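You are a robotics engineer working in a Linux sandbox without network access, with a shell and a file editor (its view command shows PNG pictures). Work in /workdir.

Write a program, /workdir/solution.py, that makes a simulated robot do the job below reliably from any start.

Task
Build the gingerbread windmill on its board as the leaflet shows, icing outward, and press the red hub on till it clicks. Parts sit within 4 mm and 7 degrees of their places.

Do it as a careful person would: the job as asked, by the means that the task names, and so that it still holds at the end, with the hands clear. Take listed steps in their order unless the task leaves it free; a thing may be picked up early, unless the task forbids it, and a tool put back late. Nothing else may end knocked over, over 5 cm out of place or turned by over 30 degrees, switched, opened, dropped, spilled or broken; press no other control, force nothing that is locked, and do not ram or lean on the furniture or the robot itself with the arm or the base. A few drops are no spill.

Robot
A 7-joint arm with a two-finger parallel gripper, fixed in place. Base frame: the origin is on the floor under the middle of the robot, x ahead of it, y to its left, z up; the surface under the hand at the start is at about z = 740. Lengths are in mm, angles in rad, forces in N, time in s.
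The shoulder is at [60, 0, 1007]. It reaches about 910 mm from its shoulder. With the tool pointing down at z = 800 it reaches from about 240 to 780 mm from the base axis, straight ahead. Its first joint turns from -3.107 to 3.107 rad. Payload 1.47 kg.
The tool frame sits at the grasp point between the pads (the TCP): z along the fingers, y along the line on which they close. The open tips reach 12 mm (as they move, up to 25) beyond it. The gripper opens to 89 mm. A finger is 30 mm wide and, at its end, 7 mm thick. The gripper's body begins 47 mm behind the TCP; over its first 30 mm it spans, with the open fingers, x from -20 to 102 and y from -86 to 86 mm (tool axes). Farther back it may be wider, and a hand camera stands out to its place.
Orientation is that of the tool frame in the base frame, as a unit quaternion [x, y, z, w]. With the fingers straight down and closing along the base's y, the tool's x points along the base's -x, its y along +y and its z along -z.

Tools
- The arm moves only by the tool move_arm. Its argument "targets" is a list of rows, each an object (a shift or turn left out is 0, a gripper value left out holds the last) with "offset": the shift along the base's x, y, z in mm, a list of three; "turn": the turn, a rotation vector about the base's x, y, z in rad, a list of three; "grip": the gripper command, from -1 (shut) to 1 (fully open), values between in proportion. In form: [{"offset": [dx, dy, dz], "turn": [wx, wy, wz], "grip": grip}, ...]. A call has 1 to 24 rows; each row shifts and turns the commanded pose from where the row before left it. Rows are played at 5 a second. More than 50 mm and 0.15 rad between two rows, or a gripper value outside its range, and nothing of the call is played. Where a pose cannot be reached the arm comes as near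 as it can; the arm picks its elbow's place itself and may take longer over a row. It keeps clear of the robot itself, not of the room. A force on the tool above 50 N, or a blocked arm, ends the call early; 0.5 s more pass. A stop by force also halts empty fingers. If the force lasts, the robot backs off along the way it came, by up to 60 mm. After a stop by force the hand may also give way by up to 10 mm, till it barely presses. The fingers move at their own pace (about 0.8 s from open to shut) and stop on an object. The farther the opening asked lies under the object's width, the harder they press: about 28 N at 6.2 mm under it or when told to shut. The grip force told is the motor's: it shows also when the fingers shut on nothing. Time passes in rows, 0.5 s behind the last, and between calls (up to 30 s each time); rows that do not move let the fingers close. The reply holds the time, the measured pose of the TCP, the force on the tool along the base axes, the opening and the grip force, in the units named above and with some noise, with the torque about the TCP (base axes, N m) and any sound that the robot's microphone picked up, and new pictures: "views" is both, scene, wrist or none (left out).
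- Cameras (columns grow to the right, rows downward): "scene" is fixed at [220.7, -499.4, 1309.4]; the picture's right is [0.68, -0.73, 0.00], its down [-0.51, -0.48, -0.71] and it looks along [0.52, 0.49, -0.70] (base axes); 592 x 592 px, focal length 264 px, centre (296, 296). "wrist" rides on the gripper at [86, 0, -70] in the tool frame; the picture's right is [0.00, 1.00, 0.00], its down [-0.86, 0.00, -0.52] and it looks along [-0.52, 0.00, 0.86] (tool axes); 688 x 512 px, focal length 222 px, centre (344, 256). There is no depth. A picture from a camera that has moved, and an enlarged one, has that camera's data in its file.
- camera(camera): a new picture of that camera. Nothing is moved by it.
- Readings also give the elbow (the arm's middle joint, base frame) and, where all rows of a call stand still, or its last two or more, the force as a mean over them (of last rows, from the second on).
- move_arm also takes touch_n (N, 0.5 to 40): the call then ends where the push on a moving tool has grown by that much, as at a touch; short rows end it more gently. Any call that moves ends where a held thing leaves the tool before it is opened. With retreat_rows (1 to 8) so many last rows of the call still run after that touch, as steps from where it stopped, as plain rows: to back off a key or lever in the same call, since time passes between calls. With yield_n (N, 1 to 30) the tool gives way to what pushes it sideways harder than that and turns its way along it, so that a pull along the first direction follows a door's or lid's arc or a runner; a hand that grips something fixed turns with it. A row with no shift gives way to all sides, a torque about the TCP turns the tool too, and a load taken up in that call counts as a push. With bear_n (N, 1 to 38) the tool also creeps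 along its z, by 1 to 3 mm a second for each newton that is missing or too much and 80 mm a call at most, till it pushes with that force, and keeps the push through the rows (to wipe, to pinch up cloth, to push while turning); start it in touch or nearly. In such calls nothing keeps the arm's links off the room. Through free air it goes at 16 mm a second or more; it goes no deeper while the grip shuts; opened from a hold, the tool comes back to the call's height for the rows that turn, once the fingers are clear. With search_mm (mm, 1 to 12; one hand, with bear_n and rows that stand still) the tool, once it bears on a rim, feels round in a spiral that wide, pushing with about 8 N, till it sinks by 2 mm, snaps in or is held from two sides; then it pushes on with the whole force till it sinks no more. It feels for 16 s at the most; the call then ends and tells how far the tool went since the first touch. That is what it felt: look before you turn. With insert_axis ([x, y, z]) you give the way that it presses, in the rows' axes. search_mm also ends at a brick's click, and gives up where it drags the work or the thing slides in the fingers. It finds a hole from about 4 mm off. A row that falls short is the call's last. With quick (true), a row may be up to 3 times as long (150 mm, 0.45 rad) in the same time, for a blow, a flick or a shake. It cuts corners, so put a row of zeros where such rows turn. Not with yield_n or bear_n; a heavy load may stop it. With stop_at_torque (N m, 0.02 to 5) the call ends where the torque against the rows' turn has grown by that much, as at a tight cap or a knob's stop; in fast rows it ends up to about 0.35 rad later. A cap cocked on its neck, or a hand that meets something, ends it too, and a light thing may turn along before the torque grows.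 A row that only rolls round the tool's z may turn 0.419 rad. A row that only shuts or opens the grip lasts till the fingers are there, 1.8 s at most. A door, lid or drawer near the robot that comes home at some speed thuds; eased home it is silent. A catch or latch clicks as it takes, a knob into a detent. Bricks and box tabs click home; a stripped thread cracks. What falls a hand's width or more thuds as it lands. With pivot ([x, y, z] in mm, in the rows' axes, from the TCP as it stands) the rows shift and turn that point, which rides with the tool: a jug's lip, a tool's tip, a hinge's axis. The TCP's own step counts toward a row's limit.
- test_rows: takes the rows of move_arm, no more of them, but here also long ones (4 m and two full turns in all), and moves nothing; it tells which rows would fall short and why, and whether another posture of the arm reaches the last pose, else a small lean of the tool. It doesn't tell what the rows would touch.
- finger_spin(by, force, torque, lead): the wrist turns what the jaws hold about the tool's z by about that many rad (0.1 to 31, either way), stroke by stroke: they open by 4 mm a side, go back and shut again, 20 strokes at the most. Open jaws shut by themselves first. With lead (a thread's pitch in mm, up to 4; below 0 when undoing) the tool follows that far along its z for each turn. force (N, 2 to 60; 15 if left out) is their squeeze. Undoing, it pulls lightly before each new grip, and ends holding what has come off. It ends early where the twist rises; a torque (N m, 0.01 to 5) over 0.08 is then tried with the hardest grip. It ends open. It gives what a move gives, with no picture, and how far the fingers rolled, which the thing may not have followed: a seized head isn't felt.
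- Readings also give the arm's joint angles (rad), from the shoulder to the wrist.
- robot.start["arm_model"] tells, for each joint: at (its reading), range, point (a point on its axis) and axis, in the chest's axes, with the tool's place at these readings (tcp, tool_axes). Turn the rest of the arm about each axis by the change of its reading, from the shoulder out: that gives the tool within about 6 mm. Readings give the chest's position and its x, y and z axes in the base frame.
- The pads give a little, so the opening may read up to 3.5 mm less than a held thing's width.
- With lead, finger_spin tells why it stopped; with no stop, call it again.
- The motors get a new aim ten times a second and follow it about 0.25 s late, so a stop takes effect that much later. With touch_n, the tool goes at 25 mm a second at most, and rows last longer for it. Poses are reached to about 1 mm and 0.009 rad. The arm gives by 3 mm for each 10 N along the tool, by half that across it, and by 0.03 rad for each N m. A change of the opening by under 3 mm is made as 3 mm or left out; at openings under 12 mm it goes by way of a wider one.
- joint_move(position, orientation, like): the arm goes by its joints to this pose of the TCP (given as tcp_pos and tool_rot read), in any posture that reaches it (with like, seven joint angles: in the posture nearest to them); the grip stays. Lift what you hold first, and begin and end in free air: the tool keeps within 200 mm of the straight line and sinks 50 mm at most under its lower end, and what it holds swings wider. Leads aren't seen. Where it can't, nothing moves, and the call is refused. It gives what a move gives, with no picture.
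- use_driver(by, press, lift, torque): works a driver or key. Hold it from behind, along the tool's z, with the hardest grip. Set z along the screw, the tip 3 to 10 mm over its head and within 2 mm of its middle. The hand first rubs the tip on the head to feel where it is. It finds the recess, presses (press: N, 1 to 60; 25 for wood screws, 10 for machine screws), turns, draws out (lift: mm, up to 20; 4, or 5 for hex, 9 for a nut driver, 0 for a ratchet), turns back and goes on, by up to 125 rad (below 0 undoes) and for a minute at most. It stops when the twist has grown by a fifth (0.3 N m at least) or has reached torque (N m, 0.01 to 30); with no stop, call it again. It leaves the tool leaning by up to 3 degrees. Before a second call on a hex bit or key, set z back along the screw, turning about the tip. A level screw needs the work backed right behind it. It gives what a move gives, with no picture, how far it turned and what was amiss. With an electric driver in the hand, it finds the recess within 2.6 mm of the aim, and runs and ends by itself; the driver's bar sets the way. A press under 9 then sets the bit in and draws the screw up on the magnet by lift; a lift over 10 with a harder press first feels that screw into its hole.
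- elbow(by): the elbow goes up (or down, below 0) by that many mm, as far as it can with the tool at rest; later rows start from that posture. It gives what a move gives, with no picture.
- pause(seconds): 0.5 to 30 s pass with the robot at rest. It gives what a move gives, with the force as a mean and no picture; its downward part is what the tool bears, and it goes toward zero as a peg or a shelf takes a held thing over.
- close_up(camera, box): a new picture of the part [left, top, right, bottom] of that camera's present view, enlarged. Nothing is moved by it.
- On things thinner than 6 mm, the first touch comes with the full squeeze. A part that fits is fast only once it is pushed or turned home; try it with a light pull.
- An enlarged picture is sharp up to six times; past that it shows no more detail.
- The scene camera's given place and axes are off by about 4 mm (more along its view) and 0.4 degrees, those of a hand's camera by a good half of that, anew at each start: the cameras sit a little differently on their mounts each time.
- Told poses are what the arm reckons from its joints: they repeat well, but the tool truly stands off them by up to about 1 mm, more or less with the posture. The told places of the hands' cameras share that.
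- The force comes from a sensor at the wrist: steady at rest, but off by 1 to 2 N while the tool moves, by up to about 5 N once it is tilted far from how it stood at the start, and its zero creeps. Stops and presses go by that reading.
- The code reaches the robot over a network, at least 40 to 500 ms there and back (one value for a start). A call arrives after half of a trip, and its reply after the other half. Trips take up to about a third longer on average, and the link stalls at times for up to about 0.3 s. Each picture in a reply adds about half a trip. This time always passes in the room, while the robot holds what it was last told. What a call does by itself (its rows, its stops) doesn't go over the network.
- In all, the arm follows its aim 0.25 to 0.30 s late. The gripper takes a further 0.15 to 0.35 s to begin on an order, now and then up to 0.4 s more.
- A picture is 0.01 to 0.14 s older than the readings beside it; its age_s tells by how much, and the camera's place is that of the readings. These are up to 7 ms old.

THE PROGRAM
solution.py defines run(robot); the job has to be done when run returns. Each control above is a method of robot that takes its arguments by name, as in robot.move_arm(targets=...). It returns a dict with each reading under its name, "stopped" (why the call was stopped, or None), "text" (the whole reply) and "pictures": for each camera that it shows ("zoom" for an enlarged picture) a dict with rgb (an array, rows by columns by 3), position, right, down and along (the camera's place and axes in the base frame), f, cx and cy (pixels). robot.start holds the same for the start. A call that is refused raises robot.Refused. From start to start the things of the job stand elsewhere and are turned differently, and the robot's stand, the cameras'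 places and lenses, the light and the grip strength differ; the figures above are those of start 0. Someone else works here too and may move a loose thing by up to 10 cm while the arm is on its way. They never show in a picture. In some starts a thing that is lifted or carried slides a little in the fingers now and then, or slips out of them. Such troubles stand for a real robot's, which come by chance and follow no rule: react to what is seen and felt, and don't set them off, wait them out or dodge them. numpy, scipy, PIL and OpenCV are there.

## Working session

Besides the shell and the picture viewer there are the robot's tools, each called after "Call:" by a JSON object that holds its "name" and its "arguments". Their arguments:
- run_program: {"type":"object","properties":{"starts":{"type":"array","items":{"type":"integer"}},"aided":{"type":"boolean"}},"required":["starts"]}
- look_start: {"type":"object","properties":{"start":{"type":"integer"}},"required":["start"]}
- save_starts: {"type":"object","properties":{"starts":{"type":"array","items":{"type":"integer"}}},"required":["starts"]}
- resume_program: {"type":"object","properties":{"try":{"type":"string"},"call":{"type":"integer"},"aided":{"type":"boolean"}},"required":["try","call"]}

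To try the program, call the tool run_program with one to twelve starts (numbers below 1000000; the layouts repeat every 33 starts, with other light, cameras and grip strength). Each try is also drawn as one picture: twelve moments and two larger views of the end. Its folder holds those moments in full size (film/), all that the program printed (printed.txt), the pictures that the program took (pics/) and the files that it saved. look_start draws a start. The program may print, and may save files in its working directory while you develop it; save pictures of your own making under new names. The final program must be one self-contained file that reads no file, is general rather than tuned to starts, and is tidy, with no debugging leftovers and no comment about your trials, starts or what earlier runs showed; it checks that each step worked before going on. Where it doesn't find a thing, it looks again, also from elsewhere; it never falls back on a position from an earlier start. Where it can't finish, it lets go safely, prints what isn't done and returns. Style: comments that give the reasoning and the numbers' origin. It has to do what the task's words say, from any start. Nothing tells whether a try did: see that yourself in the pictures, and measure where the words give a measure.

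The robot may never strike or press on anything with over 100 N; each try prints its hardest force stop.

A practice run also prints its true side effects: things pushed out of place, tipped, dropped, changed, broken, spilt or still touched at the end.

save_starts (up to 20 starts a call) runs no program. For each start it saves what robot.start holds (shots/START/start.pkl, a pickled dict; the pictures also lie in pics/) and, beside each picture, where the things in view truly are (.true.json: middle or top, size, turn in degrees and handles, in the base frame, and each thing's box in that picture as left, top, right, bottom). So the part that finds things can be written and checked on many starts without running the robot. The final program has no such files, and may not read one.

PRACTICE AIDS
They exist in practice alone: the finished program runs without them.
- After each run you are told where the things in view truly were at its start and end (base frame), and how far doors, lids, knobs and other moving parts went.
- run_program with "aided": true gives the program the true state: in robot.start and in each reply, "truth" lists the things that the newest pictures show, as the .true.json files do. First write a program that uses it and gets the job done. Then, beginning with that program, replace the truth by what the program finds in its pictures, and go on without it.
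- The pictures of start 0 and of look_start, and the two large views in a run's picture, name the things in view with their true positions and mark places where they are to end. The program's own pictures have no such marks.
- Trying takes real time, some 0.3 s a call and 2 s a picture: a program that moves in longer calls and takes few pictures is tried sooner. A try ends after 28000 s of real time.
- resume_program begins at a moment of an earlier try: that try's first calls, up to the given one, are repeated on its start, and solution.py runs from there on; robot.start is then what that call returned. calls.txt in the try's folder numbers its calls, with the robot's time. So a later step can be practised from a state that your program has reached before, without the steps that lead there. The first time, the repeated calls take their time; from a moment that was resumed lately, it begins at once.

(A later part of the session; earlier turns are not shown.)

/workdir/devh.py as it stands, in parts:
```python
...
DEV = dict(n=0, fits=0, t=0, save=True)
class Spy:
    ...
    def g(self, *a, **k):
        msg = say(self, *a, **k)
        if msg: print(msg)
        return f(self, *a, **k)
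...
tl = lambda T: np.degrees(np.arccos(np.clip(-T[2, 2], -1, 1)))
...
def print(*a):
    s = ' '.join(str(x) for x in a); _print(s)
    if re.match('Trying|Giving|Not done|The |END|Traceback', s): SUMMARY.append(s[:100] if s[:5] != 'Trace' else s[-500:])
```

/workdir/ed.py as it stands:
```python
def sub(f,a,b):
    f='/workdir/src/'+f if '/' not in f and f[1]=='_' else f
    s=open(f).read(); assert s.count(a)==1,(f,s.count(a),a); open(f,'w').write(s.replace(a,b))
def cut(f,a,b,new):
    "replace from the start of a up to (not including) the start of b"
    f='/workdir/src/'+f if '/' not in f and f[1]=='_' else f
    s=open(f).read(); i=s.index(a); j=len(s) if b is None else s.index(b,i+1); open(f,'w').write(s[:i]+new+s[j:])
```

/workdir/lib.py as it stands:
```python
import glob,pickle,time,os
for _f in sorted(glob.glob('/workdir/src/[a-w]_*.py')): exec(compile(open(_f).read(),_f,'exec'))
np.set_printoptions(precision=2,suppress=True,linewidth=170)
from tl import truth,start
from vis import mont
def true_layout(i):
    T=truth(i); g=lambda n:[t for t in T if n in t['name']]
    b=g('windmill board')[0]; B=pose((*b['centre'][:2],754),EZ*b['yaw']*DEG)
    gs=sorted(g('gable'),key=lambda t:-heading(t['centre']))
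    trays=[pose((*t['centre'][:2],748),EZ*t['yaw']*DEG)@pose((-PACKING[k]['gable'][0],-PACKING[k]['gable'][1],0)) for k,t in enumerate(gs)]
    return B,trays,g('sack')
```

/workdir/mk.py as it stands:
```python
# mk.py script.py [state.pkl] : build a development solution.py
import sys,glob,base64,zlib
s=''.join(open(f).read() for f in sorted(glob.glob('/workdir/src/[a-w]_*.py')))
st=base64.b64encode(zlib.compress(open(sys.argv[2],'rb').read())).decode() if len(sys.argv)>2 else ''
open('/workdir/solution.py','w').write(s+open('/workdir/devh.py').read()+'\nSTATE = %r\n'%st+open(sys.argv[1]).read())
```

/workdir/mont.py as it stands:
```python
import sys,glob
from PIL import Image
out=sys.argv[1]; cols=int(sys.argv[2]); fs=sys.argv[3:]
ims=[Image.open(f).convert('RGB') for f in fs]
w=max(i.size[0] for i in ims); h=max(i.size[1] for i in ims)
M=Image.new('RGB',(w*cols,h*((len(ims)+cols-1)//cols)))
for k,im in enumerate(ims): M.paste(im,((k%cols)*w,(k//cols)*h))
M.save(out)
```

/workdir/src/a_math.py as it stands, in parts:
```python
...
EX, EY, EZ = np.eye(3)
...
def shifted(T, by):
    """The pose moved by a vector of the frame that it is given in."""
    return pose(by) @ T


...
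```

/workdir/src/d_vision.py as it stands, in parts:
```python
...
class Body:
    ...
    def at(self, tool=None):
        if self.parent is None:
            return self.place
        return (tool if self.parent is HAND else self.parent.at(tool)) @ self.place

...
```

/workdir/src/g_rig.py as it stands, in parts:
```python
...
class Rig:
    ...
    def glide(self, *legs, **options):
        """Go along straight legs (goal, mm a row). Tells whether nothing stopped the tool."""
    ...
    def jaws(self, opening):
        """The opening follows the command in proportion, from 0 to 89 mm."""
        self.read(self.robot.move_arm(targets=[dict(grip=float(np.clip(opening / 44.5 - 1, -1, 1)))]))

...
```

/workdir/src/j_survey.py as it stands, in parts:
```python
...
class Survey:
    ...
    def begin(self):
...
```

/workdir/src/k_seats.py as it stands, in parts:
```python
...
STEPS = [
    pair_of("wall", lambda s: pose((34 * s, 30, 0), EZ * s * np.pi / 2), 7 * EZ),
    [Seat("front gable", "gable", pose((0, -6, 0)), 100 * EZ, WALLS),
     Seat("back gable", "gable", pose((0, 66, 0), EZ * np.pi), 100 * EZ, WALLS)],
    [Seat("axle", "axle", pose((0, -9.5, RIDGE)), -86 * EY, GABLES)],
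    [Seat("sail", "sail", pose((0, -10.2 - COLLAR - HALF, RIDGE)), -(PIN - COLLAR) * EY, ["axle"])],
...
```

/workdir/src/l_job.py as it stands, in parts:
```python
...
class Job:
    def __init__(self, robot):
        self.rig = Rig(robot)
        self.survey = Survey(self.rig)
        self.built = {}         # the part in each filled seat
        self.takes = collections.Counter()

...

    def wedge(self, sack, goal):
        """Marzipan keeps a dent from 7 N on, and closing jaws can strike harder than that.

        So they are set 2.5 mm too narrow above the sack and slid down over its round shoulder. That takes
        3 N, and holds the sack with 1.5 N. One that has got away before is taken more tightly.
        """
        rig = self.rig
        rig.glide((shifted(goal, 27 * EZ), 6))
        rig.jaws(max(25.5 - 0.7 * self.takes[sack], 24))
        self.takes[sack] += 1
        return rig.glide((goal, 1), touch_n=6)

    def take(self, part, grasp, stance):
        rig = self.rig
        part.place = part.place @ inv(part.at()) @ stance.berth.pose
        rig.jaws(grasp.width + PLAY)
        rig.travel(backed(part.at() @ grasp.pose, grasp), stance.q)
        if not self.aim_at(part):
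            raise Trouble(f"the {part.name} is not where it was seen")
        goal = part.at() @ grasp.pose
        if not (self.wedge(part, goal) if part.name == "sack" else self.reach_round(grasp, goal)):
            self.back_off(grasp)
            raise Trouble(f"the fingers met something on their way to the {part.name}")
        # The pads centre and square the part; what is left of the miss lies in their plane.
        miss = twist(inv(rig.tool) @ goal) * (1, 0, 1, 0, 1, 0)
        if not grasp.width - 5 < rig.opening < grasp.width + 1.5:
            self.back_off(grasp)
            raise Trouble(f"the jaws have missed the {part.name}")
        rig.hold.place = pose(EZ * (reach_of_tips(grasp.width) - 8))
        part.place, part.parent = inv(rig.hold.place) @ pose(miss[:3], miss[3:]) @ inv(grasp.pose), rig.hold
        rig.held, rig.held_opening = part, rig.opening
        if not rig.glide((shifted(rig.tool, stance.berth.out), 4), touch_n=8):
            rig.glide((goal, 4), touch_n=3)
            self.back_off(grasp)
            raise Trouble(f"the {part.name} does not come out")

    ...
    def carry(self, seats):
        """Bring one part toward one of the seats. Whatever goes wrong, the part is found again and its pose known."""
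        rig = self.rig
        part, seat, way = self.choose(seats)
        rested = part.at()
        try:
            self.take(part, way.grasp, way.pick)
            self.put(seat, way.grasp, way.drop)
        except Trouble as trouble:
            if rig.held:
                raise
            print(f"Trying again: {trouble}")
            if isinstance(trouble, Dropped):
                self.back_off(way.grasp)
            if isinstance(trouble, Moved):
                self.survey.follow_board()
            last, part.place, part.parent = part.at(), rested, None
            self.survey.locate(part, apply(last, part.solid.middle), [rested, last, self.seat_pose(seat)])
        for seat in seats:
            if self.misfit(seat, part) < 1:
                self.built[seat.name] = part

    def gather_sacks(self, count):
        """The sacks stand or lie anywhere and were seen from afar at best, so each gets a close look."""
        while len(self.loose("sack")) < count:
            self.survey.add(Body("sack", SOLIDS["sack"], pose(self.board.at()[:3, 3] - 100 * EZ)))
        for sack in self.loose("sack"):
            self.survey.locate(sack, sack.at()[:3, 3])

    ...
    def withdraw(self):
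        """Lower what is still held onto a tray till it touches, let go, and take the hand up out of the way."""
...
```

```bash
cd /workdir; python3 - <<'E'
from ed import *
cut('l_job.py','    def wedge(self','    def take(self','''    def wedge(self, sack, goal):
        """Marzipan keeps a dent from 7 N on, and closing jaws can strike harder than that.

        So they are set 2 mm too narrow above the sack and slid down over its round shoulder, which holds it
        with 1.5 N. One that has slipped out before is taken more tightly.
        """
        rig = self.rig
        rig.glide((shifted(goal, 27 * EZ), 6))
        rig.jaws(max(26.1 - 0.4 * self.slips[sack], 25.2))
        rig.glide((shifted(goal, 18 * EZ), 1.5), (goal, 0.65), touch_n=9)
        return rig.tool[2, 3] < goal[2, 3] + 3.5

''')
sub('l_job.py','self.takes = collections.Counter()','self.slips = collections.Counter()')
sub('l_job.py','''            if isinstance(trouble, Dropped):
''','''            if isinstance(trouble, Dropped):
                self.slips[part] += 1
''')
E
cat > s5.py <<'E'
def script(job, whole):
    global grasps_of
    job.survey.begin()
    g0 = grasps_of
    if DEV['start']['pictures']['scene']['rgb'].sum() % 2 or True:
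        G = [g for g in g0('sack') if g.cost > 0]
        steep = [g for g in G if tl(g.pose) > 35]
        def gg(kind):
            DEV['k'] = len(job.built)
            return steep if DEV['k'] == 0 and job.survey.parts[-1].at()[2, 2] > 0.9 and job.survey.parts[-2].at()[2, 2] > 0.9 else G
        grasps_of = gg
    job.gather_sacks(2)
    for k in range(5):
        seats = [s for s in STEPS[-1] if s.name not in job.built]
        if seats: job.carry(seats)
    job.withdraw()
E
python3 mk.py s5.py; (python3 t11.py 2 'right point' 2 'right fence' 8 'front gable' 25 'back gable' 25 'right fork' > diag.txt 2>&1 &) ; cat t10.py | head -30
```

```text
# why no plan: python3 t10.py layout 'seat name'
from fake import *
def setup(i,name,pull=0,turn=0):
    job=world(i); rig=job.rig
    job.board.place=shifted(job.board.place,-pull*unit((job.board.place[:3,3]-rig.arm.shoulder)*(1,1,0)))@pose(turn=EZ*turn*DEG)
    for step in STEPS:
        for seat in sorted(step,key=lambda s:-gap(job.seat_pose(s),pose(rig.arm.shoulder))[0]):
            if seat.name==name: return job,seat
            part=[p for p in job.survey.parts if p.name==seat.kind and p not in job.built.values()][0]
            part.place,part.parent=seat.pose,job.board; job.built[seat.name]=part
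def diag(end,G):
    end.reach(G); r=[g for g in G if np.isfinite(end.least(g))]
    ok=[g for g in r[:150] if np.isfinite(end.stance(g).cost)]
    return 'reach %d/%d room %d'%(len(r),len(G),len(ok))+(' best %.2f'%min(g.cost+end.stance(g).cost for g in ok) if ok else ''),ok
if __name__=='__main__':
  for i,name in zip(sys.argv[1::2],sys.argv[2::2]):
    job,seat=setup(int(i),name); G=grasps_of(seat.kind)
    print(i,name,'seat r %.0f'%np.hypot(*(job.seat_pose(seat)[:2,3]-[60,0])),'drop',diag(job.drop_end(seat),G)[0])
    for p in job.survey.parts:
        if p.name==seat.kind: print('   part r %.0f z %.0f'%(np.hypot(*(p.at()[:2,3]-[60,0])),p.at()[2,3]),diag(job.pick_end(p),G)[0])
```

Call:
{"name": "run_program", "arguments": {"starts": [6,9,13,20]}}

```text
start 6: the program ran to its end; ended at 248 s after 135 calls; force stops 0; side effects: none; picture: runs/035_start6/film.png
truly, at the start (base frame, mm): iced windmill board middle [452.0, -18.0, 750.0], turned -89.0 degrees; gingerbread wall middle [549.0, 385.0, 798.0], turned -89.0 degrees; gingerbread gable middle [633.0, 400.0, 823.0], turned -89.0 degrees; gingerbread roof middle [552.0, 235.0, 785.0], turned -89.0 degrees; forked gingerbread tree middle [463.0, 408.0, 784.0], turned -89.0 degrees; pointed gingerbread tree middle [465.0, 308.0, 794.0], turned -89.0 degrees; gingerbread fence middle [468.0, 208.0, 769.0], turned -89.0 degrees; marzipan sack middle [269.0, 109.0, 759.0], turned -101.0 degrees; gingerbread wall middle [613.0, -302.0, 798.0], turned -91.0 degrees; gingerbread gable middle [610.0, -457.0, 823.0], turned -91.0 degrees; gingerbread roof middle [525.0, -455.0, 785.0], turned -91.0 degrees; forked gingerbread tree middle [528.0, -305.0, 784.0], turned -91.0 degrees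; pointed gingerbread tree middle [439.0, -474.0, 794.0], turned -91.0 degrees; gingerbread fence middle [359.0, -462.0, 769.0], turned -91.0 degrees; marzipan sack middle [306.0, 259.0, 759.0], turned 130.0 degrees; gingerbread sail cross middle [637.0, 234.0, 822.0], turned -89.0 degrees
truly, at the end (base frame, mm): iced windmill board middle [452.0, -18.0, 750.0], turned -89.0 degrees; gingerbread wall middle [549.0, 385.0, 798.0], turned -89.0 degrees; gingerbread gable middle [633.0, 400.0, 823.0], turned -89.0 degrees; gingerbread roof middle [552.0, 235.0, 785.0], turned -89.0 degrees; forked gingerbread tree middle [463.0, 408.0, 784.0], turned -89.0 degrees; pointed gingerbread tree middle [465.0, 308.0, 794.0], turned -89.0 degrees; gingerbread fence middle [468.0, 208.0, 769.0], turned -89.0 degrees; marzipan sack middle [370.0, 10.0, 773.0], turned -130.0 degrees; gingerbread wall middle [613.0, -302.0, 798.0], turned -91.0 degrees; forked gingerbread tree middle [528.0, -305.0, 784.0], turned -91.0 degrees; pointed gingerbread tree middle [439.0, -474.0, 794.0], turned -91.0 degrees; gingerbread fence middle [359.0, -462.0, 769.0], turned -91.0 degrees; marzipan sack middle [369.0, -50.0, 773.0], turned -17.0 degrees; gingerbread sail cross middle [637.0, 234.0, 822.0], turned -89.0 degrees; liquorice axle middle [411.0, -263.0, 766.0], turned -91.0 degrees; striped ridge stick middle [412.0, -333.0, 760.0], turned -91.0 degrees

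start 9: the program ran to its end; ended at 419 s after 229 calls; force stops 0; side effects: none; picture: runs/035_start9/film.png
truly, at the start (base frame, mm): iced windmill board middle [364.0, 426.0, 750.0], turned 58.0 degrees; gingerbread wall middle [88.0, 718.0, 798.0], turned -45.0 degrees; gingerbread gable middle [139.0, 787.0, 823.0], turned -45.0 degrees; gingerbread roof middle [194.0, 612.0, 785.0], turned -45.0 degrees; forked gingerbread tree middle [11.0, 675.0, 784.0], turned -45.0 degrees; pointed gingerbread tree middle [81.0, 605.0, 794.0], turned -45.0 degrees; gingerbread fence middle [152.0, 534.0, 769.0], turned -45.0 degrees; marzipan sack middle [-80.0, 713.0, 759.0], turned 140.0 degrees; gingerbread wall middle [688.0, 353.0, 798.0], turned -44.0 degrees; gingerbread gable middle [800.0, 246.0, 823.0], turned -44.0 degrees; gingerbread roof middle [741.0, 185.0, 785.0], turned -44.0 degrees; forked gingerbread tree middle [633.0, 289.0, 784.0], turned -44.0 degrees; pointed gingerbread tree middle [697.0, 110.0, 794.0], turned -44.0 degrees; gingerbread fence middle [634.0, 59.0, 769.0], turned -44.0 degrees; marzipan sack middle [14.0, 461.0, 754.0], turned -45.0 degrees; gingerbread sail cross middle [257.0, 670.0, 822.0], turned -45.0 degrees
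truly, at the end (base frame, mm): iced windmill board middle [364.0, 426.0, 750.0], turned 58.0 degrees; gingerbread wall middle [88.0, 718.0, 798.0], turned -45.0 degrees; gingerbread gable middle [139.0, 787.0, 823.0], turned -45.0 degrees; gingerbread roof middle [194.0, 612.0, 785.0], turned -45.0 degrees; forked gingerbread tree middle [11.0, 675.0, 784.0], turned -45.0 degrees; pointed gingerbread tree middle [81.0, 605.0, 794.0], turned -45.0 degrees; gingerbread fence middle [152.0, 534.0, 769.0], turned -45.0 degrees; marzipan sack middle [450.0, 407.0, 773.0], turned -42.0 degrees; gingerbread wall middle [688.0, 353.0, 798.0], turned -44.0 degrees; gingerbread gable middle [800.0, 246.0, 823.0], turned -44.0 degrees; gingerbread roof middle [741.0, 185.0, 785.0], turned -44.0 degrees; forked gingerbread tree middle [633.0, 289.0, 784.0], turned -44.0 degrees; pointed gingerbread tree middle [697.0, 110.0, 794.0], turned -44.0 degrees; gingerbread fence middle [634.0, 59.0, 769.0], turned -44.0 degrees; marzipan sack middle [14.0, 461.0, 754.0], turned -45.0 degrees; gingerbread sail cross middle [257.0, 670.0, 822.0], turned -45.0 degrees
call 205 t 414.3

start 13: the program ran to its end; ended at 321 s after 181 calls; force stops 0; side effects: none; picture: runs/035_start13/film.png
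truly, at the start (base frame, mm): iced windmill board middle [531.0, -45.0, 750.0], turned 172.0 degrees; gingerbread wall middle [549.0, 438.0, 798.0], turned -96.0 degrees; gingerbread gable middle [635.0, 443.0, 823.0], turned -96.0 degrees; gingerbread roof middle [534.0, 289.0, 785.0], turned -96.0 degrees; forked gingerbread tree middle [467.0, 472.0, 784.0], turned -96.0 degrees; pointed gingerbread tree middle [457.0, 373.0, 794.0], turned -96.0 degrees; gingerbread fence middle [447.0, 273.0, 769.0], turned -96.0 degrees; marzipan sack middle [350.0, 434.0, 767.0], turned 97.0 degrees; gingerbread wall middle [615.0, -310.0, 798.0], turned -97.0 degrees; gingerbread gable middle [597.0, -464.0, 823.0], turned -97.0 degrees; gingerbread roof middle [512.0, -454.0, 785.0], turned -97.0 degrees; forked gingerbread tree middle [530.0, -305.0, 784.0], turned -97.0 degrees; pointed gingerbread tree middle [425.0, -464.0, 794.0], turned -97.0 degrees; gingerbread fence middle [347.0, -444.0, 769.0], turned -97.0 degrees; marzipan sack middle [287.0, 213.0, 759.0], turned -148.0 degrees; gingerbread sail cross middle [618.0, 278.0, 822.0], turned -96.0 degrees
truly, at the end (base frame, mm): iced windmill board middle [548.0, 23.0, 750.0], turned 173.0 degrees; gingerbread wall middle [549.0, 438.0, 798.0], turned -96.0 degrees; gingerbread gable middle [635.0, 443.0, 823.0], turned -96.0 degrees; gingerbread roof middle [534.0, 289.0, 785.0], turned -96.0 degrees; forked gingerbread tree middle [467.0, 472.0, 784.0], turned -96.0 degrees; pointed gingerbread tree middle [457.0, 373.0, 794.0], turned -96.0 degrees; gingerbread fence middle [447.0, 273.0, 769.0], turned -96.0 degrees; marzipan sack middle [588.0, 99.0, 773.0], turned -65.0 degrees; gingerbread wall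 middle [615.0, -310.0, 798.0], turned -97.0 degrees; gingerbread gable middle [597.0, -464.0, 823.0], turned -97.0 degrees; gingerbread roof middle [512.0, -454.0, 785.0], turned -97.0 degrees; forked gingerbread tree middle [530.0, -305.0, 784.0], turned -97.0 degrees; pointed gingerbread tree middle [425.0, -464.0, 794.0], turned -97.0 degrees; gingerbread fence middle [347.0, -444.0, 769.0], turned -97.0 degrees; marzipan sack middle [528.0, 108.0, 773.0], turned -68.0 degrees; gingerbread sail cross middle [618.0, 278.0, 822.0], turned -96.0 degrees
ND call 181 t 320.5

start 20: the program ran to its end; ended at 206 s after 119 calls; force stops 0; side effects: none; picture: runs/035_start20/film.png
truly, at the start (base frame, mm): iced windmill board middle [530.0, -74.0, 750.0], turned -171.0 degrees; gingerbread wall middle [523.0, 303.0, 798.0], turned -90.0 degrees; gingerbread gable middle [608.0, 316.0, 823.0], turned -90.0 degrees; gingerbread roof middle [524.0, 153.0, 785.0], turned -90.0 degrees; forked gingerbread tree middle [438.0, 328.0, 784.0], turned -90.0 degrees; pointed gingerbread tree middle [439.0, 228.0, 794.0], turned -90.0 degrees; gingerbread fence middle [439.0, 128.0, 769.0], turned -90.0 degrees; marzipan sack middle [673.0, 395.0, 759.0], turned -75.0 degrees; gingerbread wall middle [629.0, -334.0, 798.0], turned -81.0 degrees; gingerbread gable middle [655.0, -487.0, 823.0], turned -81.0 degrees; gingerbread roof middle [571.0, -501.0, 785.0], turned -81.0 degrees; forked gingerbread tree middle [546.0, -353.0, 784.0], turned -81.0 degrees; pointed gingerbread tree middle [490.0, -535.0, 794.0], turned -81.0 degrees; gingerbread fence middle [410.0, -538.0, 769.0], turned -81.0 degrees; marzipan sack middle [285.0, 356.0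, 754.0], turned 88.0 degrees; gingerbread sail cross middle [609.0, 150.0, 822.0], turned -90.0 degrees
truly, at the end (base frame, mm): iced windmill board middle [530.0, -74.0, 750.0], turned -171.0 degrees; gingerbread wall middle [523.0, 303.0, 798.0], turned -90.0 degrees; gingerbread gable middle [608.0, 316.0, 823.0], turned -90.0 degrees; gingerbread roof middle [524.0, 153.0, 785.0], turned -90.0 degrees; forked gingerbread tree middle [438.0, 328.0, 784.0], turned -90.0 degrees; pointed gingerbread tree middle [439.0, 228.0, 794.0], turned -90.0 degrees; gingerbread fence middle [439.0, 128.0, 769.0], turned -90.0 degrees; marzipan sack middle [673.0, 395.0, 759.0], turned -75.0 degrees; gingerbread wall middle [629.0, -334.0, 798.0], turned -81.0 degrees; gingerbread gable middle [655.0, -487.0, 823.0], turned -81.0 degrees; gingerbread roof middle [571.0, -501.0, 785.0], turned -81.0 degrees; forked gingerbread tree middle [546.0, -353.0, 784.0], turned -81.0 degrees; pointed gingerbread tree middle [490.0, -535.0, 794.0], turned -81.0 degrees; gingerbread fence middle [410.0, -538.0, 769.0], turned -81.0 degrees; marzipan sack middle [285.0, 356.0, 754.0], turned 88.0 degrees; gingerbread sail cross middle [609.0, 150.0, 822.0], turned -90.0 degrees
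e "solution.py", line 2238, in script
    job.gather_sacks(2)
  File "solution.py", line 2022, in gather_sacks
    self.survey.locate(sack, sack.at()[:3, 3])
  File "solution.py", line 2172, in g
    return f(self, *a, **k)
  File "solution.py", line 1556, in locate
    raise Trouble(f"a {part.name} was not found")
<run_path>.Trouble: a sack was not found

END call 119 t 199.9
```

```bash
cd /workdir; cat diag.txt | cut -c1-260; for s in 6 9 13 20; do echo "### $s"; grep -v "^  fit" runs/035_start$s/printed.txt | cut -c1-170 | head -32; done
```

```text
[0, 1, 2, 3, 4, 6, 8, 9, 10, 14, 15, 18, 19, 20, 24, 25, 27, 31, 32]
2 right point leaflet in board [150.07 -37.37  -6.67] yaw -90 shoulder [-612.85   32.03  252.9 ]
2 right fence leaflet in board [150.07 -37.37  -6.67] yaw -90 shoulder [-612.85   32.03  252.9 ]
  room -7.2 full -7.2 arm 39 g 0.06 st 0.70 tcp [ 93.   -75.    35.95] z [ 0.  0. -1.] x [ 1. -0.  0.] [(-5.2, 13, 'sail'), (4.0, 1, 'board')]
  room -7.2 full -7.2 arm 44 g 0.28 st 0.70 tcp [ 93.   -75.    41.95] z [ 0.  0. -1.] x [ 1. -0.  0.] [(-5.2, 13, 'sail'), (3.3, 11, 'sail')]
  room -7.2 full -7.2 arm 133 g 0.70 st 0.70 tcp [ 93.   -75.    46.95] z [ 0.  0. -1.] x [ 1. -0.  0.] [(-5.2, 13, 'sail'), (-0.1, 11, 'sail')]
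  room -7.2 full -7.2 arm 135 g 0.97 st 0.70 tcp [ 93.   -75.    51.95] z [ 0.  0. -1.] x [ 1. -0.  0.] [(-5.2, 13, 'sail'), (-2.6, 11, 'sail')]
  room -7.2 full -7.2 arm 30 g 1.13 st 0.00 tcp [131.65 -75.    47.61] z [ 0.26 -0.   -0.97] x [ 0.97 -0.    0.26] [(-4.1, 13, 'sail'), (6.2, 16, 'leaflet')]
8 front gable leaflet in board [-26.55 293.96  -4.5 ] yaw 2 shoulder [  48.33 -459.55  253.  ]
  room 6.0 full 6.0 arm 342 g 0.06 st 0.00 tcp [  0.  -6. 143.] z [ 0.  0. -1.] x [ 1. -0.  0.] [(23.8, 1, 'wall'), (23.8, 0, 'wall')]
  room 6.0 full 6.0 arm 342 g 0.06 st 0.00 tcp [  0.  -6. 143.] z [ 0.  0. -1.] x [-1.  0. -0.] [(23.8, 0, 'wall'), (23.8, 1, 'wall')]
  room 6.0 full 6.0 arm 333 g 0.11 st 0.01 tcp [ -7.13  -6.   142.53] z [ 0.26  0.   -0.97] x [-0.97  0.   -0.26] [(21.1, 1, 'wall'), (21.1, 0, 'wall')]
  room 6.0 full 6.0 arm 333 g 0.11 st 0.01 tcp [  7.13  -6.   142.53] z [-0.26  0.   -0.97] x [ 0.97 -0.   -0.26] [(21.1, 0, 'wall'), (21.1, 1, 'wall')]
  room 6.0 full 6.0 arm 336 g 0.14 st 0.01 tcp [  2.53  -6.   145.12] z [ 0.26  0.   -0.97] x [-0.97  0.   -0.26] [(25.8, 0, 'wall'), (25.8, 1, 'wall')]
25 back gable leaflet in board [-13.27 111.33  -5.4 ] yaw -3 shoulder [ -85.36 -674.73  252.9 ]
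25 right fork leaflet in board [-13.27 111.33  -5.4 ] yaw -3 shoulder [ -85.36 -674.73  252.9 ]
  room -13.5 full -13.5 arm 30 g 0.48 st 2.18 tcp [103.67  45.    67.5 ] z [ 0.5  -0.   -0.87] x [-0.87  0.   -0.5 ] [(-9.9, 15, 'roof'), (-9.6, 15, 'axle')]
  room -13.5 full -13.5 arm 30 g 0.48 st 2.18 tcp [103.67  45.    67.5 ] z [ 0.5   0.   -0.87] x [-0.87  0.   -0.5 ] [(-9.9, 15, 'roof'), (-9.6, 15, 'axle')]
  room -13.8 full -13.8 arm 34 g 0.67 st 2.18 tcp [100.67  45.    72.7 ] z [ 0.5   0.   -0.87] x [-0.87  0.   -0.5 ] [(-10.0, 15, 'roof'), (-9.9, 15, 'roof')]
  room -13.8 full -13.8 arm 34 g 0.67 st 2.18 tcp [100.67  45.    72.7 ] z [ 0.5  -0.   -0.87] x [-0.87  0.   -0.5 ] [(-10.0, 15, 'roof'), (-9.9, 15, 'roof')]
  room -16.6 full -16.6 arm 29 g 0.63 st 1.84 tcp [95.01 45.   62.5 ] z [ 0.5  -0.   -0.87] x [ 0.87 -0.    0.5 ] [(-13.4, 12, 'roof'), (-12.6, 12, 'stick')]
### 6
 LOCATE sack near [319. 255. 740.] #32
 LOCATE sack near [275. 111. 740.] #42
== sack at call 53 t 98
 take sack g 0.94 at [ 3.86  0.   35.72] depth 30 cost 0.01 tilt 40 q [ 1.09  0.43 -0.06  2.13 -0.36  1.21 -0.34]
 put right sack cost 0.28 tilt 40 q [-0.47  0.28  0.05  2.31  0.39  1.19  0.34]
   left -0.8 open 26.5
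== left sack at call 82 t 152
 take sack g 0.71 at [ 3.02  0.   37.54] depth 27 cost 0.30 tilt 20 q [ 0.48 -0.1  -0.    2.76 -0.    0.82 -0.01]
   #92 move_arm F [0.3 0.3 0.6] open 26.8 stopped in row 5: TOUCH
Trying again: the fingers met something on their way to the sack
 LOCATE sack near [269. 109. 759.] #94
== left sack at call 107 t 199
 take sack g 0.62 at [ 2.93  0.   35.07] depth 30 cost 0.01 tilt 30 q [ 0.49  0.05 -0.    2.61 -0.02  0.99 -0.03]
 put left sack cost 0.43 tilt 30 q [0.03 0.22 0.   2.33 0.   1.12 0.01]
   left -0.7 open 26.5
BUILT right sack [-0.5 -0.8 -0.1] 0; left sack [-0.4 0.7 0. ] 0
END call 135 t 247.8
Trying again: the fingers met something on their way to the sack
END call 135 t 247.8
                                                                                                                                                                          
### 9
 LOCATE sack near [ 22. 465. 740.] #52
 LOCATE sack near [-70. 705. 740.] #63
== sack at call 74 t 176
 take sack g 0.34 at [ 1.02  0.   34.56] depth 29 cost 0.00 tilt 10 q [ 1.83  1.04 -0.05  1.04 -0.1   0.94 -2.33]
 put right sack cost 0.18 tilt 10 q [0.73 0.62 0.03 1.69 0.13 0.96 0.72]
Trying again: the sack may have slid in the fingers
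 PRESENT
   left -0.9 open 26.4
== left sack at call 112 t 267
 take sack g 1.46 at [13.83  0.   31.08] depth 24 cost 0.28 tilt 22 q [1.47 0.47 0.07 2.   0.31 0.94 0.62]
Trying again: the sack is not where it was seen
 LOCATE sack near [ 16. 463. 756.] #118
ll last):
  File "solution.py", line 2000, in carry
    self.take(part, way.grasp, way.pick)
  File "solution.py", line 2172, in g
    return f(self, *a, **k)
  File "solution.py", line 1785, in take
    raise Trouble(f"the {part.name} is not where it was seen")
<run_path>.Trouble: the sack is not where it was seen

During handling of the above exception, another exception occurred:

Traceback (most recent call last):
  File "solution.py", line 2212, in run
    script(job, whole)
  File "solution.py", line 2241, in script
    if seats: job.carry(seats)
  File "solution.py", line 2012, in carry
    self.survey.locate(part, apply(last, part.solid.middle), [rested, last, self.seat_pose(seat)])
  File "solution.py", line 2172, in g
    return f(self, *a, **k)
### 13
 LOCATE sack near [354. 433. 749.] #43
 LOCATE sack near [290. 221. 740.] #54
== sack at call 65 t 123
 take sack g 0.94 at [ 3.86  0.   35.72] depth 30 cost 0.03 tilt 40 q [ 1.28  0.77 -0.1   1.53 -0.47  1.35 -0.65]
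 put left sack cost 0.28 tilt 40 q [-0.15  0.87  0.06  1.32  0.31  1.57  0.47]
Trying again: the sack may have slid in the fingers
 PRESENT
Trying again: the sack is no longer in the fingers
 LOCATE sack near [373.  15. 973.] #87
== sack at call 99 t 194
 take sack g 0.94 at [ 3.86  0.   35.72] depth 30 cost 0.03 tilt 40 q [ 1.28  0.77 -0.1   1.53 -0.47  1.35 -0.64]
 put left sack cost 0.28 tilt 40 q [-0.15  0.87  0.06  1.32  0.31  1.57  0.47]
 FOLLOW BOARD #119
 PRESENT
   left -1.5 open 25.9
== right sack at call 152 t 272
 take sack g 0.34 at [ 1.02  0.   34.56] depth 29 cost 0.06 tilt 10 q [0.73 0.   0.   2.67 0.06 0.64 0.13]
 put right sack cost 0.18 tilt 10 q [ 0.34  0.32 -0.06  2.21 -0.27  0.61 -1.46]
   left -1.2 open 26.8
BUILT left sack [-0.3 0.6 0.1] 0; right sack [0.7 0.6 0. ] 0
END call 181 t 320.5
Trying again: the sack may have slid in the fingers
Trying again: the sack is no longer in the fingers
END call 181 t 320.5
                                                                                                                                                                          
### 20
 LOCATE sack near [670. 395. 740.] #32
 LOCATE sack near [286. 363. 740.] #43
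Traceback (most recent call last):
  File "solution.py", line 2212, in run
    script(job, whole)
  File "solution.py", line 2238, in script
    job.gather_sacks(2)
  File "solution.py", line 2022, in gather_sacks
    self.survey.locate(sack, sack.at()[:3, 3])
  File "solution.py", line 2172, in g
    return f(self, *a, **k)
  File "solution.py", line 1556, in locate
    raise Trouble(f"a {part.name} was not found")
<run_path>.Trouble: a sack was not found

BUILT 
END call 119 t 199.9
Traceback (most recent call last):
  File "solution.py", line 2212, in run
    script(job, whole)
  File "solution.py", line 2238, in script
    job.gather_sacks(2)
  File "solution.py", line 2022, in gather_sacks
    self.survey.locate(sack, sack.at()[:3, 3])
  File "solution.py", line 2172, in g
    return f(self, *a, **k)
  File "solution.py", line 1556, in locate
    raise Trouble(f"a {part.name} was not found")
<run_path>.Trouble: a sack was not found

END call 119 t 199.9
                                                                                                                                                                          
```

```bash
cd /workdir; python3 t10.py 8 'front gable' 2>&1 | cut -c1-200; grep -A14 "LOCATE sack near \[286" runs/035_start20/printed.txt | cut -c1-140; grep -B1 -A1 "not where" runs/035_start9/printed.txt | head -4 | cut -c1-140;  grep -A6 "LOCATE sack near \[ 22" runs/035_start9/printed.txt | cut -c1-140; grep -B12 "may have slid" runs/035_start9/printed.txt | head -14| cut -c1-170
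```

```text
8 front gable seat r 456 drop reach 784/784 room 112 best 0.06
   part r 528 z 754 reach 784/784 room 112 best 0.06
   part r 776 z 748 reach 294/784 room 147 best 0.30
 LOCATE sack near [286. 363. 740.] #43
  fit23 #53 sack[-6.2 4.8 6.4 -10.1 -0.4 0.4] | sup sack 0.20/665 c0.60 0.5s
  fit24 #53 sack[0.1 0.0 0.7 0.3 -0.6 0.4] | sup sack 0.20/672 c0.60 0.5s
  fit25 #53 sack[-3.1 -6.7 14.4 -5.1 4.3 1.3] | sup sack 0.25/655 c0.68 0.5s
  fit26 #53 sack[-0.7 -0.5 0.3 -1.5 2.2 0.1] | sup sack 0.25/655 c0.69 0.5s
  fit27 #53 sack[-0.8 -8.3 0.5 -5.7 0.2 1.4] | sup sack 0.32/801 c0.81 0.5s
  fit28 #53 sack[-0.0 -0.3 0.1 -0.6 0.0 0.4] | sup sack 0.32/797 c0.81 0.5s
  fit29 #53 sack[-4.5 -0.2 -1.7 0.3 -2.7 -0.2] | sup sack 0.15/176 c0.81 0.4s
  fit30 #53 sack[-0.3 -0.1 0.3 0.2 -0.2 -0.1] | sup sack 0.15/182 c0.81 0.4s
  fit31 #73 sack[2.4 1.1 3.6 1.4 7.4 0.5] | sup sack 0.21/607 c0.63 0.5s
  fit32 #73 sack[-0.1 0.1 -0.2 0.4 0.8 0.1] | sup sack 0.21/603 c0.63 0.5s
  fit33 #73 sack[1.1 -3.7 3.7 -0.0 6.6 -0.4] | sup sack 0.33/796 c0.81 0.5s
  fit34 #73 sack[-0.7 -0.4 0.7 -1.4 1.4 -0.3] | sup sack 0.34/778 c0.81 0.5s
  fit35 #73 sack[-0.9 4.3 -1.7 -4.5 5.5 -0.0] | sup sack 0.11/651 c0.28 0.4s
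  fit36 #73 sack[0.1 0.4 1.0 0.0 -0.1 0.1] | sup sack 0.10/652 c0.29 0.4s
  fit84 #118 sack[-0.4 -1.1 2.3 -1.0 0.0 0.0] | sup sack 0.44/160 c0.91 0.1s
Trying again: the sack is not where it was seen
 LOCATE sack near [ 16. 463. 756.] #118
--
 LOCATE sack near [ 22. 465. 740.] #52
  fit26 #63 sack[4.7 -0.6 5.5 -8.8 -11.2 1.6] | sup sack 0.41/648 c0.78 0.5s
  fit27 #63 sack[0.6 -0.4 0.1 -1.0 -1.5 0.0] | sup sack 0.41/648 c0.79 0.5s
  fit28 #63 sack[-1.0 0.2 -0.1 2.0 0.5 -0.6] | sup sack 0.35/784 c0.90 0.6s
  fit29 #63 sack[-0.1 0.0 -0.2 0.5 -0.1 -0.1] | sup sack 0.35/783 c0.90 0.6s
  fit30 #63 sack[-3.3 1.8 1.0 -2.9 -0.5 -0.2] | sup sack 0.17/221 c0.30 0.5s
  fit31 #63 sack[-0.4 0.1 0.1 -0.1 0.5 -0.1] | sup sack 0.17/232 c0.30 0.4s
  fit42 #79 sack[0.5 -1.1 -0.3 -0.0 0.1 -0.0] | sup sack 0.86/160 c0.89 0.1s
 put right sack cost 0.18 tilt 10 q [0.73 0.62 0.03 1.69 0.13 0.96 0.72]
  fit43 #90 board[-0.3 0.6 -0.3 -0.0 0.0 0.1] | sup board 0.79/3053 c0.99 0.2s
  fit44 #90 hold[-0.4 0.0 0.6 -0.0 -0.2 0.0] | sup sack 0.39/160 c0.78 board 0.87/5347 c1.00 0.4s
  fit45 #90 hold[-2.5 -0.2 2.8 -0.1 -0.4 0.0] | sup sack 0.78/164 c0.80 0.2s
  fit46 #90 hold[-0.0 -0.1 0.0 -0.1 0.1 0.0] | sup sack 0.78/164 c0.80 0.2s
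  fit47 #90 hold[-4.0 -0.2 -5.0 -0.1 -0.4 0.0] | sup sack 0.79/164 c0.80 0.2s
  fit48 #90 hold[-0.0 -0.1 -0.0 -0.1 0.0 0.0] | sup sack 0.78/164 c0.80 0.2s
  fit49 #90 hold[-2.1 0.1 4.6 -0.0 0.9 0.0] | sup sack 0.24/208 c0.68 0.2s
  fit50 #90 hold[0.1 0.0 1.0 0.0 -0.3 -0.0] | sup sack 0.24/218 c0.67 0.2s
  fit51 #90 hold[-3.4 0.0 -2.1 -0.0 0.6 -0.0] | sup sack 0.23/218 c0.66 0.2s
  fit52 #90 hold[-0.1 0.1 -0.1 0.0 0.2 -0.0] | sup sack 0.23/217 c0.66 0.2s
Trying again: the sack may have slid in the fingers
--
```

```bash
cd /workdir; python3 mont.py m.png 1 runs/035_start20/fit028.jpg runs/035_start9/fit084.jpg >/dev/null; python3 -c "
from PIL import Image
a=Image.open('runs/035_start20/fit028.jpg'); b=Image.open('runs/035_start9/fit084.jpg'); c=Image.open('runs/035_start9/fit045.jpg')
print(a.size,b.size,c.size)
W=Image.new('RGB',(1968,1184)); W.paste(a,(0,0)); W.paste(b,(0,592)); W.paste(c,(688,592)); W.save('m.png')"
```

```text
(1968, 592) (688, 592) (1280, 592)
```

View /workdir/m.png

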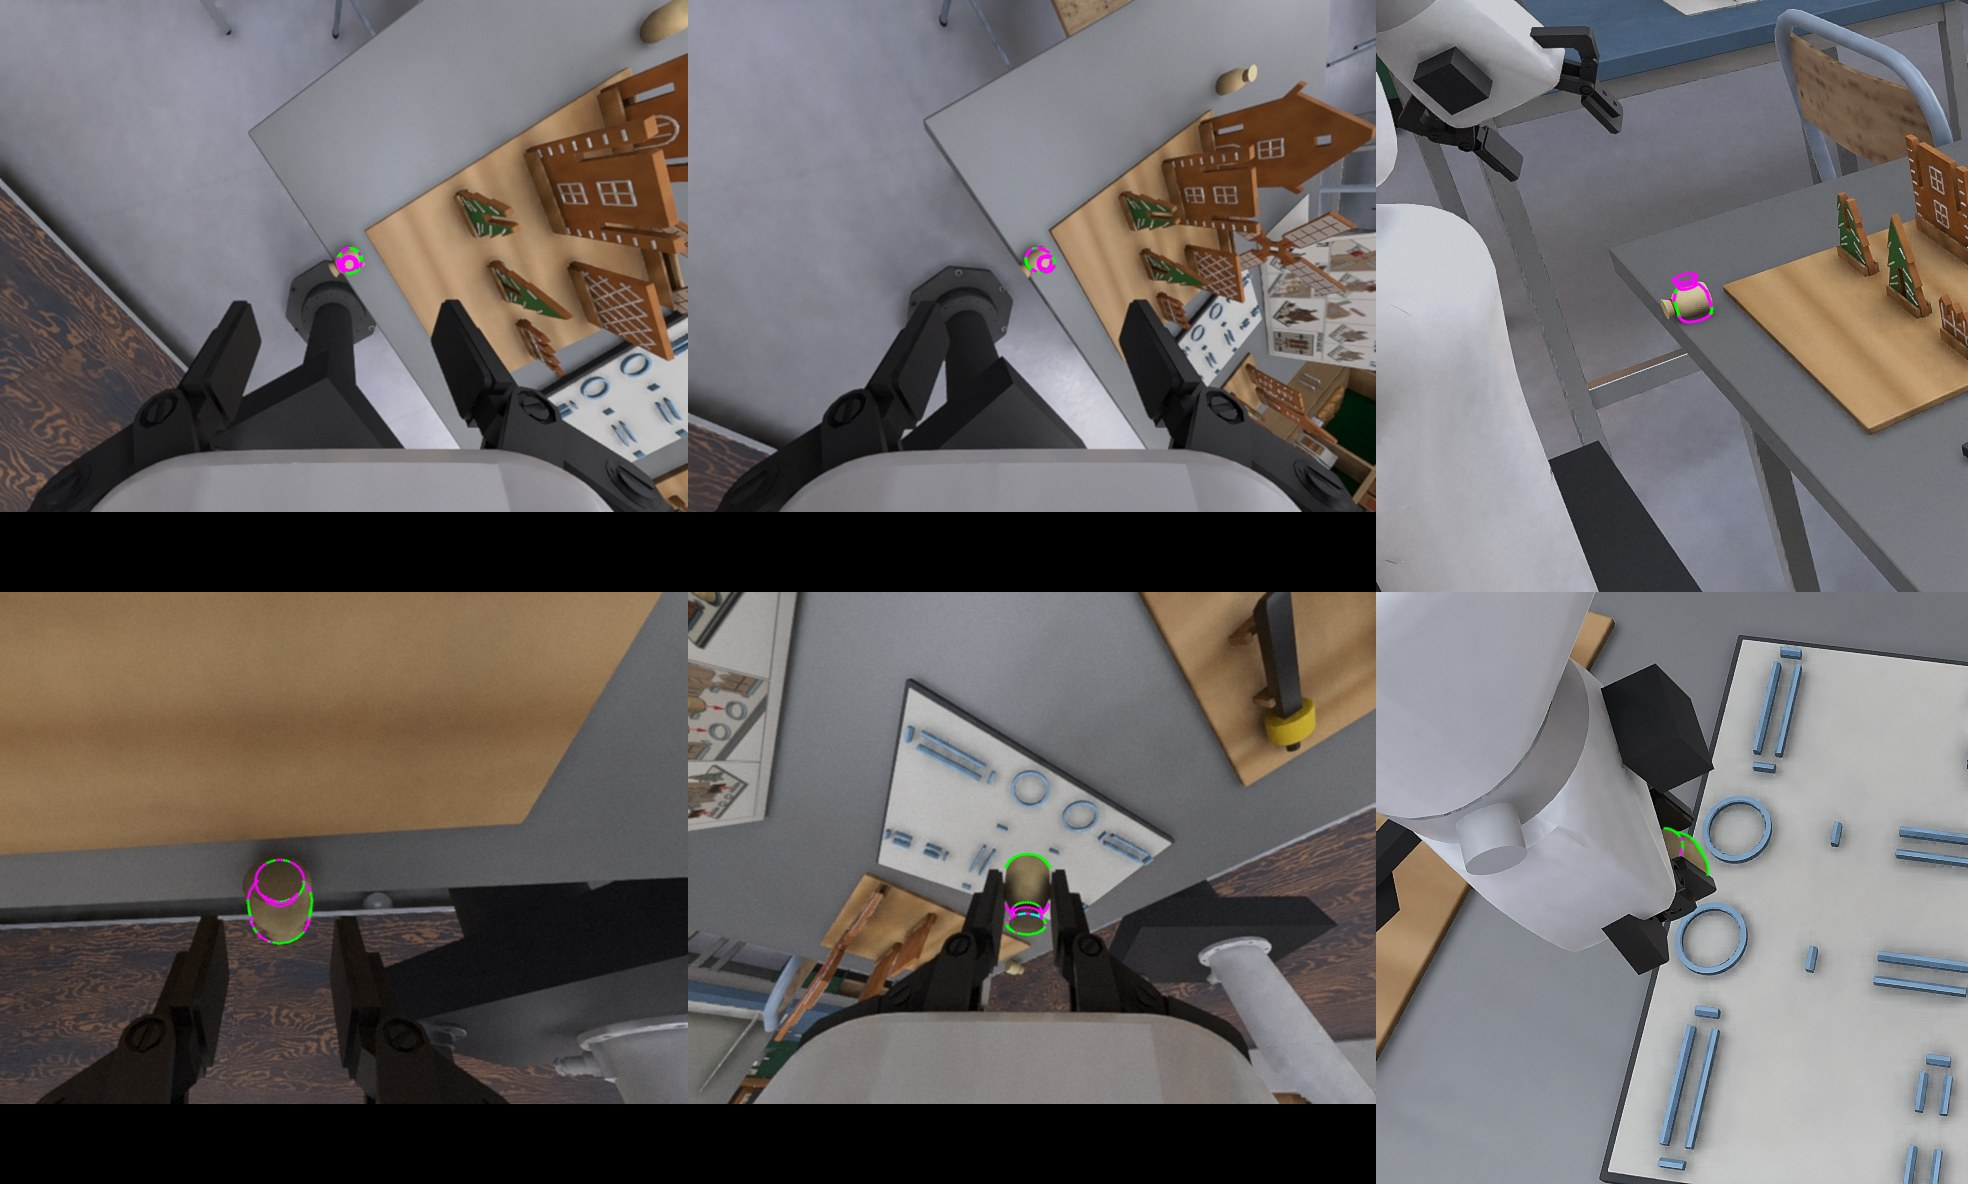

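```bash
cd /workdir; ls -l --time-style=full-iso runs/035_start*/printed.txt runs/035_start*/fit001.pkl | awk '{print $7,$9}'; cat rf.py; cat fake.py; (python3 t9.py -v 8 22 > t9a.txt 2>&1 &); sed -n 1,12p src/h_find.py; python3 -c "
from PIL import Image
import glob
a=Image.open('runs/035_start20/fit028.jpg').crop((1190,40,1290,120)).resize((500,400),Image.LANCZOS); b=Image.open('runs/035_start6/'+sorted(__import__('os').listdir('runs/035_start6'))[0]) if 0 else None
f=sorted(glob.glob('runs/035_start6/pics/*')); print(len(f), f[-30:-20])
a.save('m.png')"
```

```text
09:21:45.353197113 runs/035_start13/fit001.pkl
09:28:24.491947236 runs/035_start13/printed.txt
09:21:47.680280285 runs/035_start20/fit001.pkl
09:25:23.483940621 runs/035_start20/printed.txt
09:21:47.840712545 runs/035_start6/fit001.pkl
09:26:32.444151601 runs/035_start6/printed.txt
09:21:47.284420198 runs/035_start9/fit001.pkl
09:30:16.643951335 runs/035_start9/printed.txt
# replay of saved fits
from lib import *
from dev2 import overlay
SO=dict(SOLIDS,tray0=TRAYS[0],tray1=TRAYS[1],leaflet=LEAFLET)
class R:
    def __init__(s,f):
        D=pickle.load(open(f,'rb')); B=s.B=[Body(n,SO.get(k),p) for n,k,p,_ in D['bodies']]
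        for b,(_,_,_,par) in zip(B,D['bodies']): b.parent=None if par is None else HAND if isinstance(par,str) else B[par]
        s.things=[B[i] for i in D['things']]; s.seen=[B[i] for i in D['seen']]; s.free={B[i]:v for i,v in D['free'].items()}; s.was={b:b.place for b in B}; s.views=[]
        for im,f,c,m,tool,rob in D['views']:
            v=View.__new__(View); v.rgb=cv2.imdecode(im,1).astype(np.float32)/.7; v.f,v.centre,v.mount,v.tool=f,c,B[m],tool; v.size=np.array(v.rgb.shape[1::-1]); v.robot=[]
            for faces,par in rob:
                so=Solid(); so.faces=faces; P=np.vstack([x[0][0] for x in faces]); so.edges=[(p,p,EX,EX,'hand',False,False) for p in P]; v.robot.append(Body('r',so.done(),np.eye(4),HAND if par else None))
            s.views.append(v)
        s.by={b.name:b for b in B}
    def reset(s):
        for b,p in s.was.items(): b.place=p
    def fit(s,vi=None,seen=None,free=None,reset=True,**o):
        if reset: s.reset()
        free=free or s.free; s.f=Fit(s.views if vi is None else [s.views[i] for i in vi],seen or s.seen,free,lambda v:s.things+v.robot,**o)
        return '; '.join('%s%s'%(b.name,twist(inv(s.was[b])@b.place)*[1,1,1,57.3,57.3,57.3]) for b in free)+' sup '+' '.join('%s %.2f/c%.2f'%(b.name,s.f.support[b],s.f.cover[b]) for b in s.f.seen)
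# kinematic stand-in for offline checks of planning and travel
from lib import *
import sys,traceback
class Refused(Exception): pass
class Fake:
    Refused=Refused
    def __init__(s,i):
        s.start=start(i); s.arm=Arm(s.start); s.arm.low[:]=np.array(s.start['arm_model']['range'])[:,0]; s.arm.high[:]=np.array(s.start['arm_model']['range'])[:,1]; s.arm.low[3]=.42
        s.q=np.array(s.start['joint angles']); s.T=s.arm.forward(s.q[None])[0][0]; s.open=89; s.width=0; s.n=0; s.job=None
    def reply(s):
        s.n+=1
        return dict(tcp_pos=s.T[:3,3].tolist(),tool_rot=Rotation.from_matrix(s.T[:3,:3]).as_quat().tolist(),opening=s.open,ft_force=[0,0,0],finger_force=9,torque=[0,0,0],stopped=None,text='',**{'joint angles':s.q.tolist()})
    def move_arm(s,targets,**o):
        for r in targets:
            T=s.T.copy(); T[:3,3]+=r.get('offset',0); T[:3,:3]=pose(turn=r.get('turn',(0,0,0)))[:3,:3]@T[:3,:3]
            q,ok=s.arm.follow(T[None],s.q[None].copy())
            if not ok[0]: print('    FALLS SHORT',q[0])
            s.q,s.T=q[0],T
            if 'grip' in r: s.open=max((r['grip']+1)*44.5,s.width-1)
        return s.reply()
    def joint_move(s,position,orientation,like=None):
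        s.T=pose(position,Rotation.from_quat(orientation).as_rotvec()); s.q=np.array(like); return s.reply()
    def pause(s,seconds): return s.reply()
def world(i):
    job=Job(Fake(i)); B,tr,sk=true_layout(i); sv=job.survey; job.rig.robot.job=job
    sv.board=Body('board',SOLIDS['board'],B); sv.trays=[Body('tray',TRAYS[k],tr[k]) for k in (0,1)]
    sv.parts=[Body(n,SOLIDS[n],rack_pose(PACKING[k],n),sv.trays[k]) for k in (0,1) for n in PACKING[k]]
    sv.parts+=[Body('sack',SOLIDS['sack'],pose((*q['centre'][:2],q['centre'][2]-19)) if q['tilt']<45 else frame(np.r_[q['centre'][:2],754.1]-19*level(q['yaw']*DEG+np.pi/2),EZ,level(q['yaw']*DEG+np.pi/2))) for q in sk]
    job.rig.things=[sv.board]+sv.trays+sv.parts
    L=pickle.load(open('/workdir/leaflets.pkl','rb')) if os.path.exists('/workdir/leaflets.pkl') else {}
    d=(B[:3,3]-job.rig.arm.shoulder)*(1,1,0); h=heading(d)
    job.leaflet=sv.leaflet=Body('leaflet',LEAFLET,L[i%33] if i%33 in L and i%33!=19 else pose(B[:3,3]+level(h)*230-6*EZ,EZ*(h-np.pi/2))); job.rig.things.append(sv.leaflet)
    return job
def tilt(T): return np.degrees(np.arccos(np.clip(-T[2,2],-1,1)))

# ------------------------------------------------------------ finding things

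def feature(view, name):
    """For each pixel, 0 to 1: a stuff's colour, or a local contrast that no colour cast changes."""
    logs = np.log(cv2.GaussianBlur(view.rgb, (0, 0), 0.7) + 6)
    light, patch = logs.mean(-1), np.ones((11, 11), np.uint8)
    if name == "bluish":
        blue = logs[..., 2] - logs[..., 0]
        return np.clip((cv2.morphologyEx(blue, cv2.MORPH_TOPHAT, patch) - 0.05) / 0.15, 0, 1) * (
            blue > np.median(blue))
    dark = np.clip((cv2.morphologyEx(light, cv2.MORPH_BLACKHAT, patch) - 0.05) / 0.3, 0, 1)
80 ['runs/035_start6/pics/089_zoom.json', 'runs/035_start6/pics/089_zoom.png', 'runs/035_start6/pics/098_zoom.json', 'runs/035_start6/pics/098_zoom.png', 'runs/035_start6/pics/099_zoom.json', 'runs/035_start6/pics/099_zoom.png', 'runs/035_start6/pics/108_zoom.json', 'runs/035_start6/pics/108_zoom.png', 'runs/035_start6/pics/121_zoom.json', 'runs/035_start6/pics/121_zoom.png']
```

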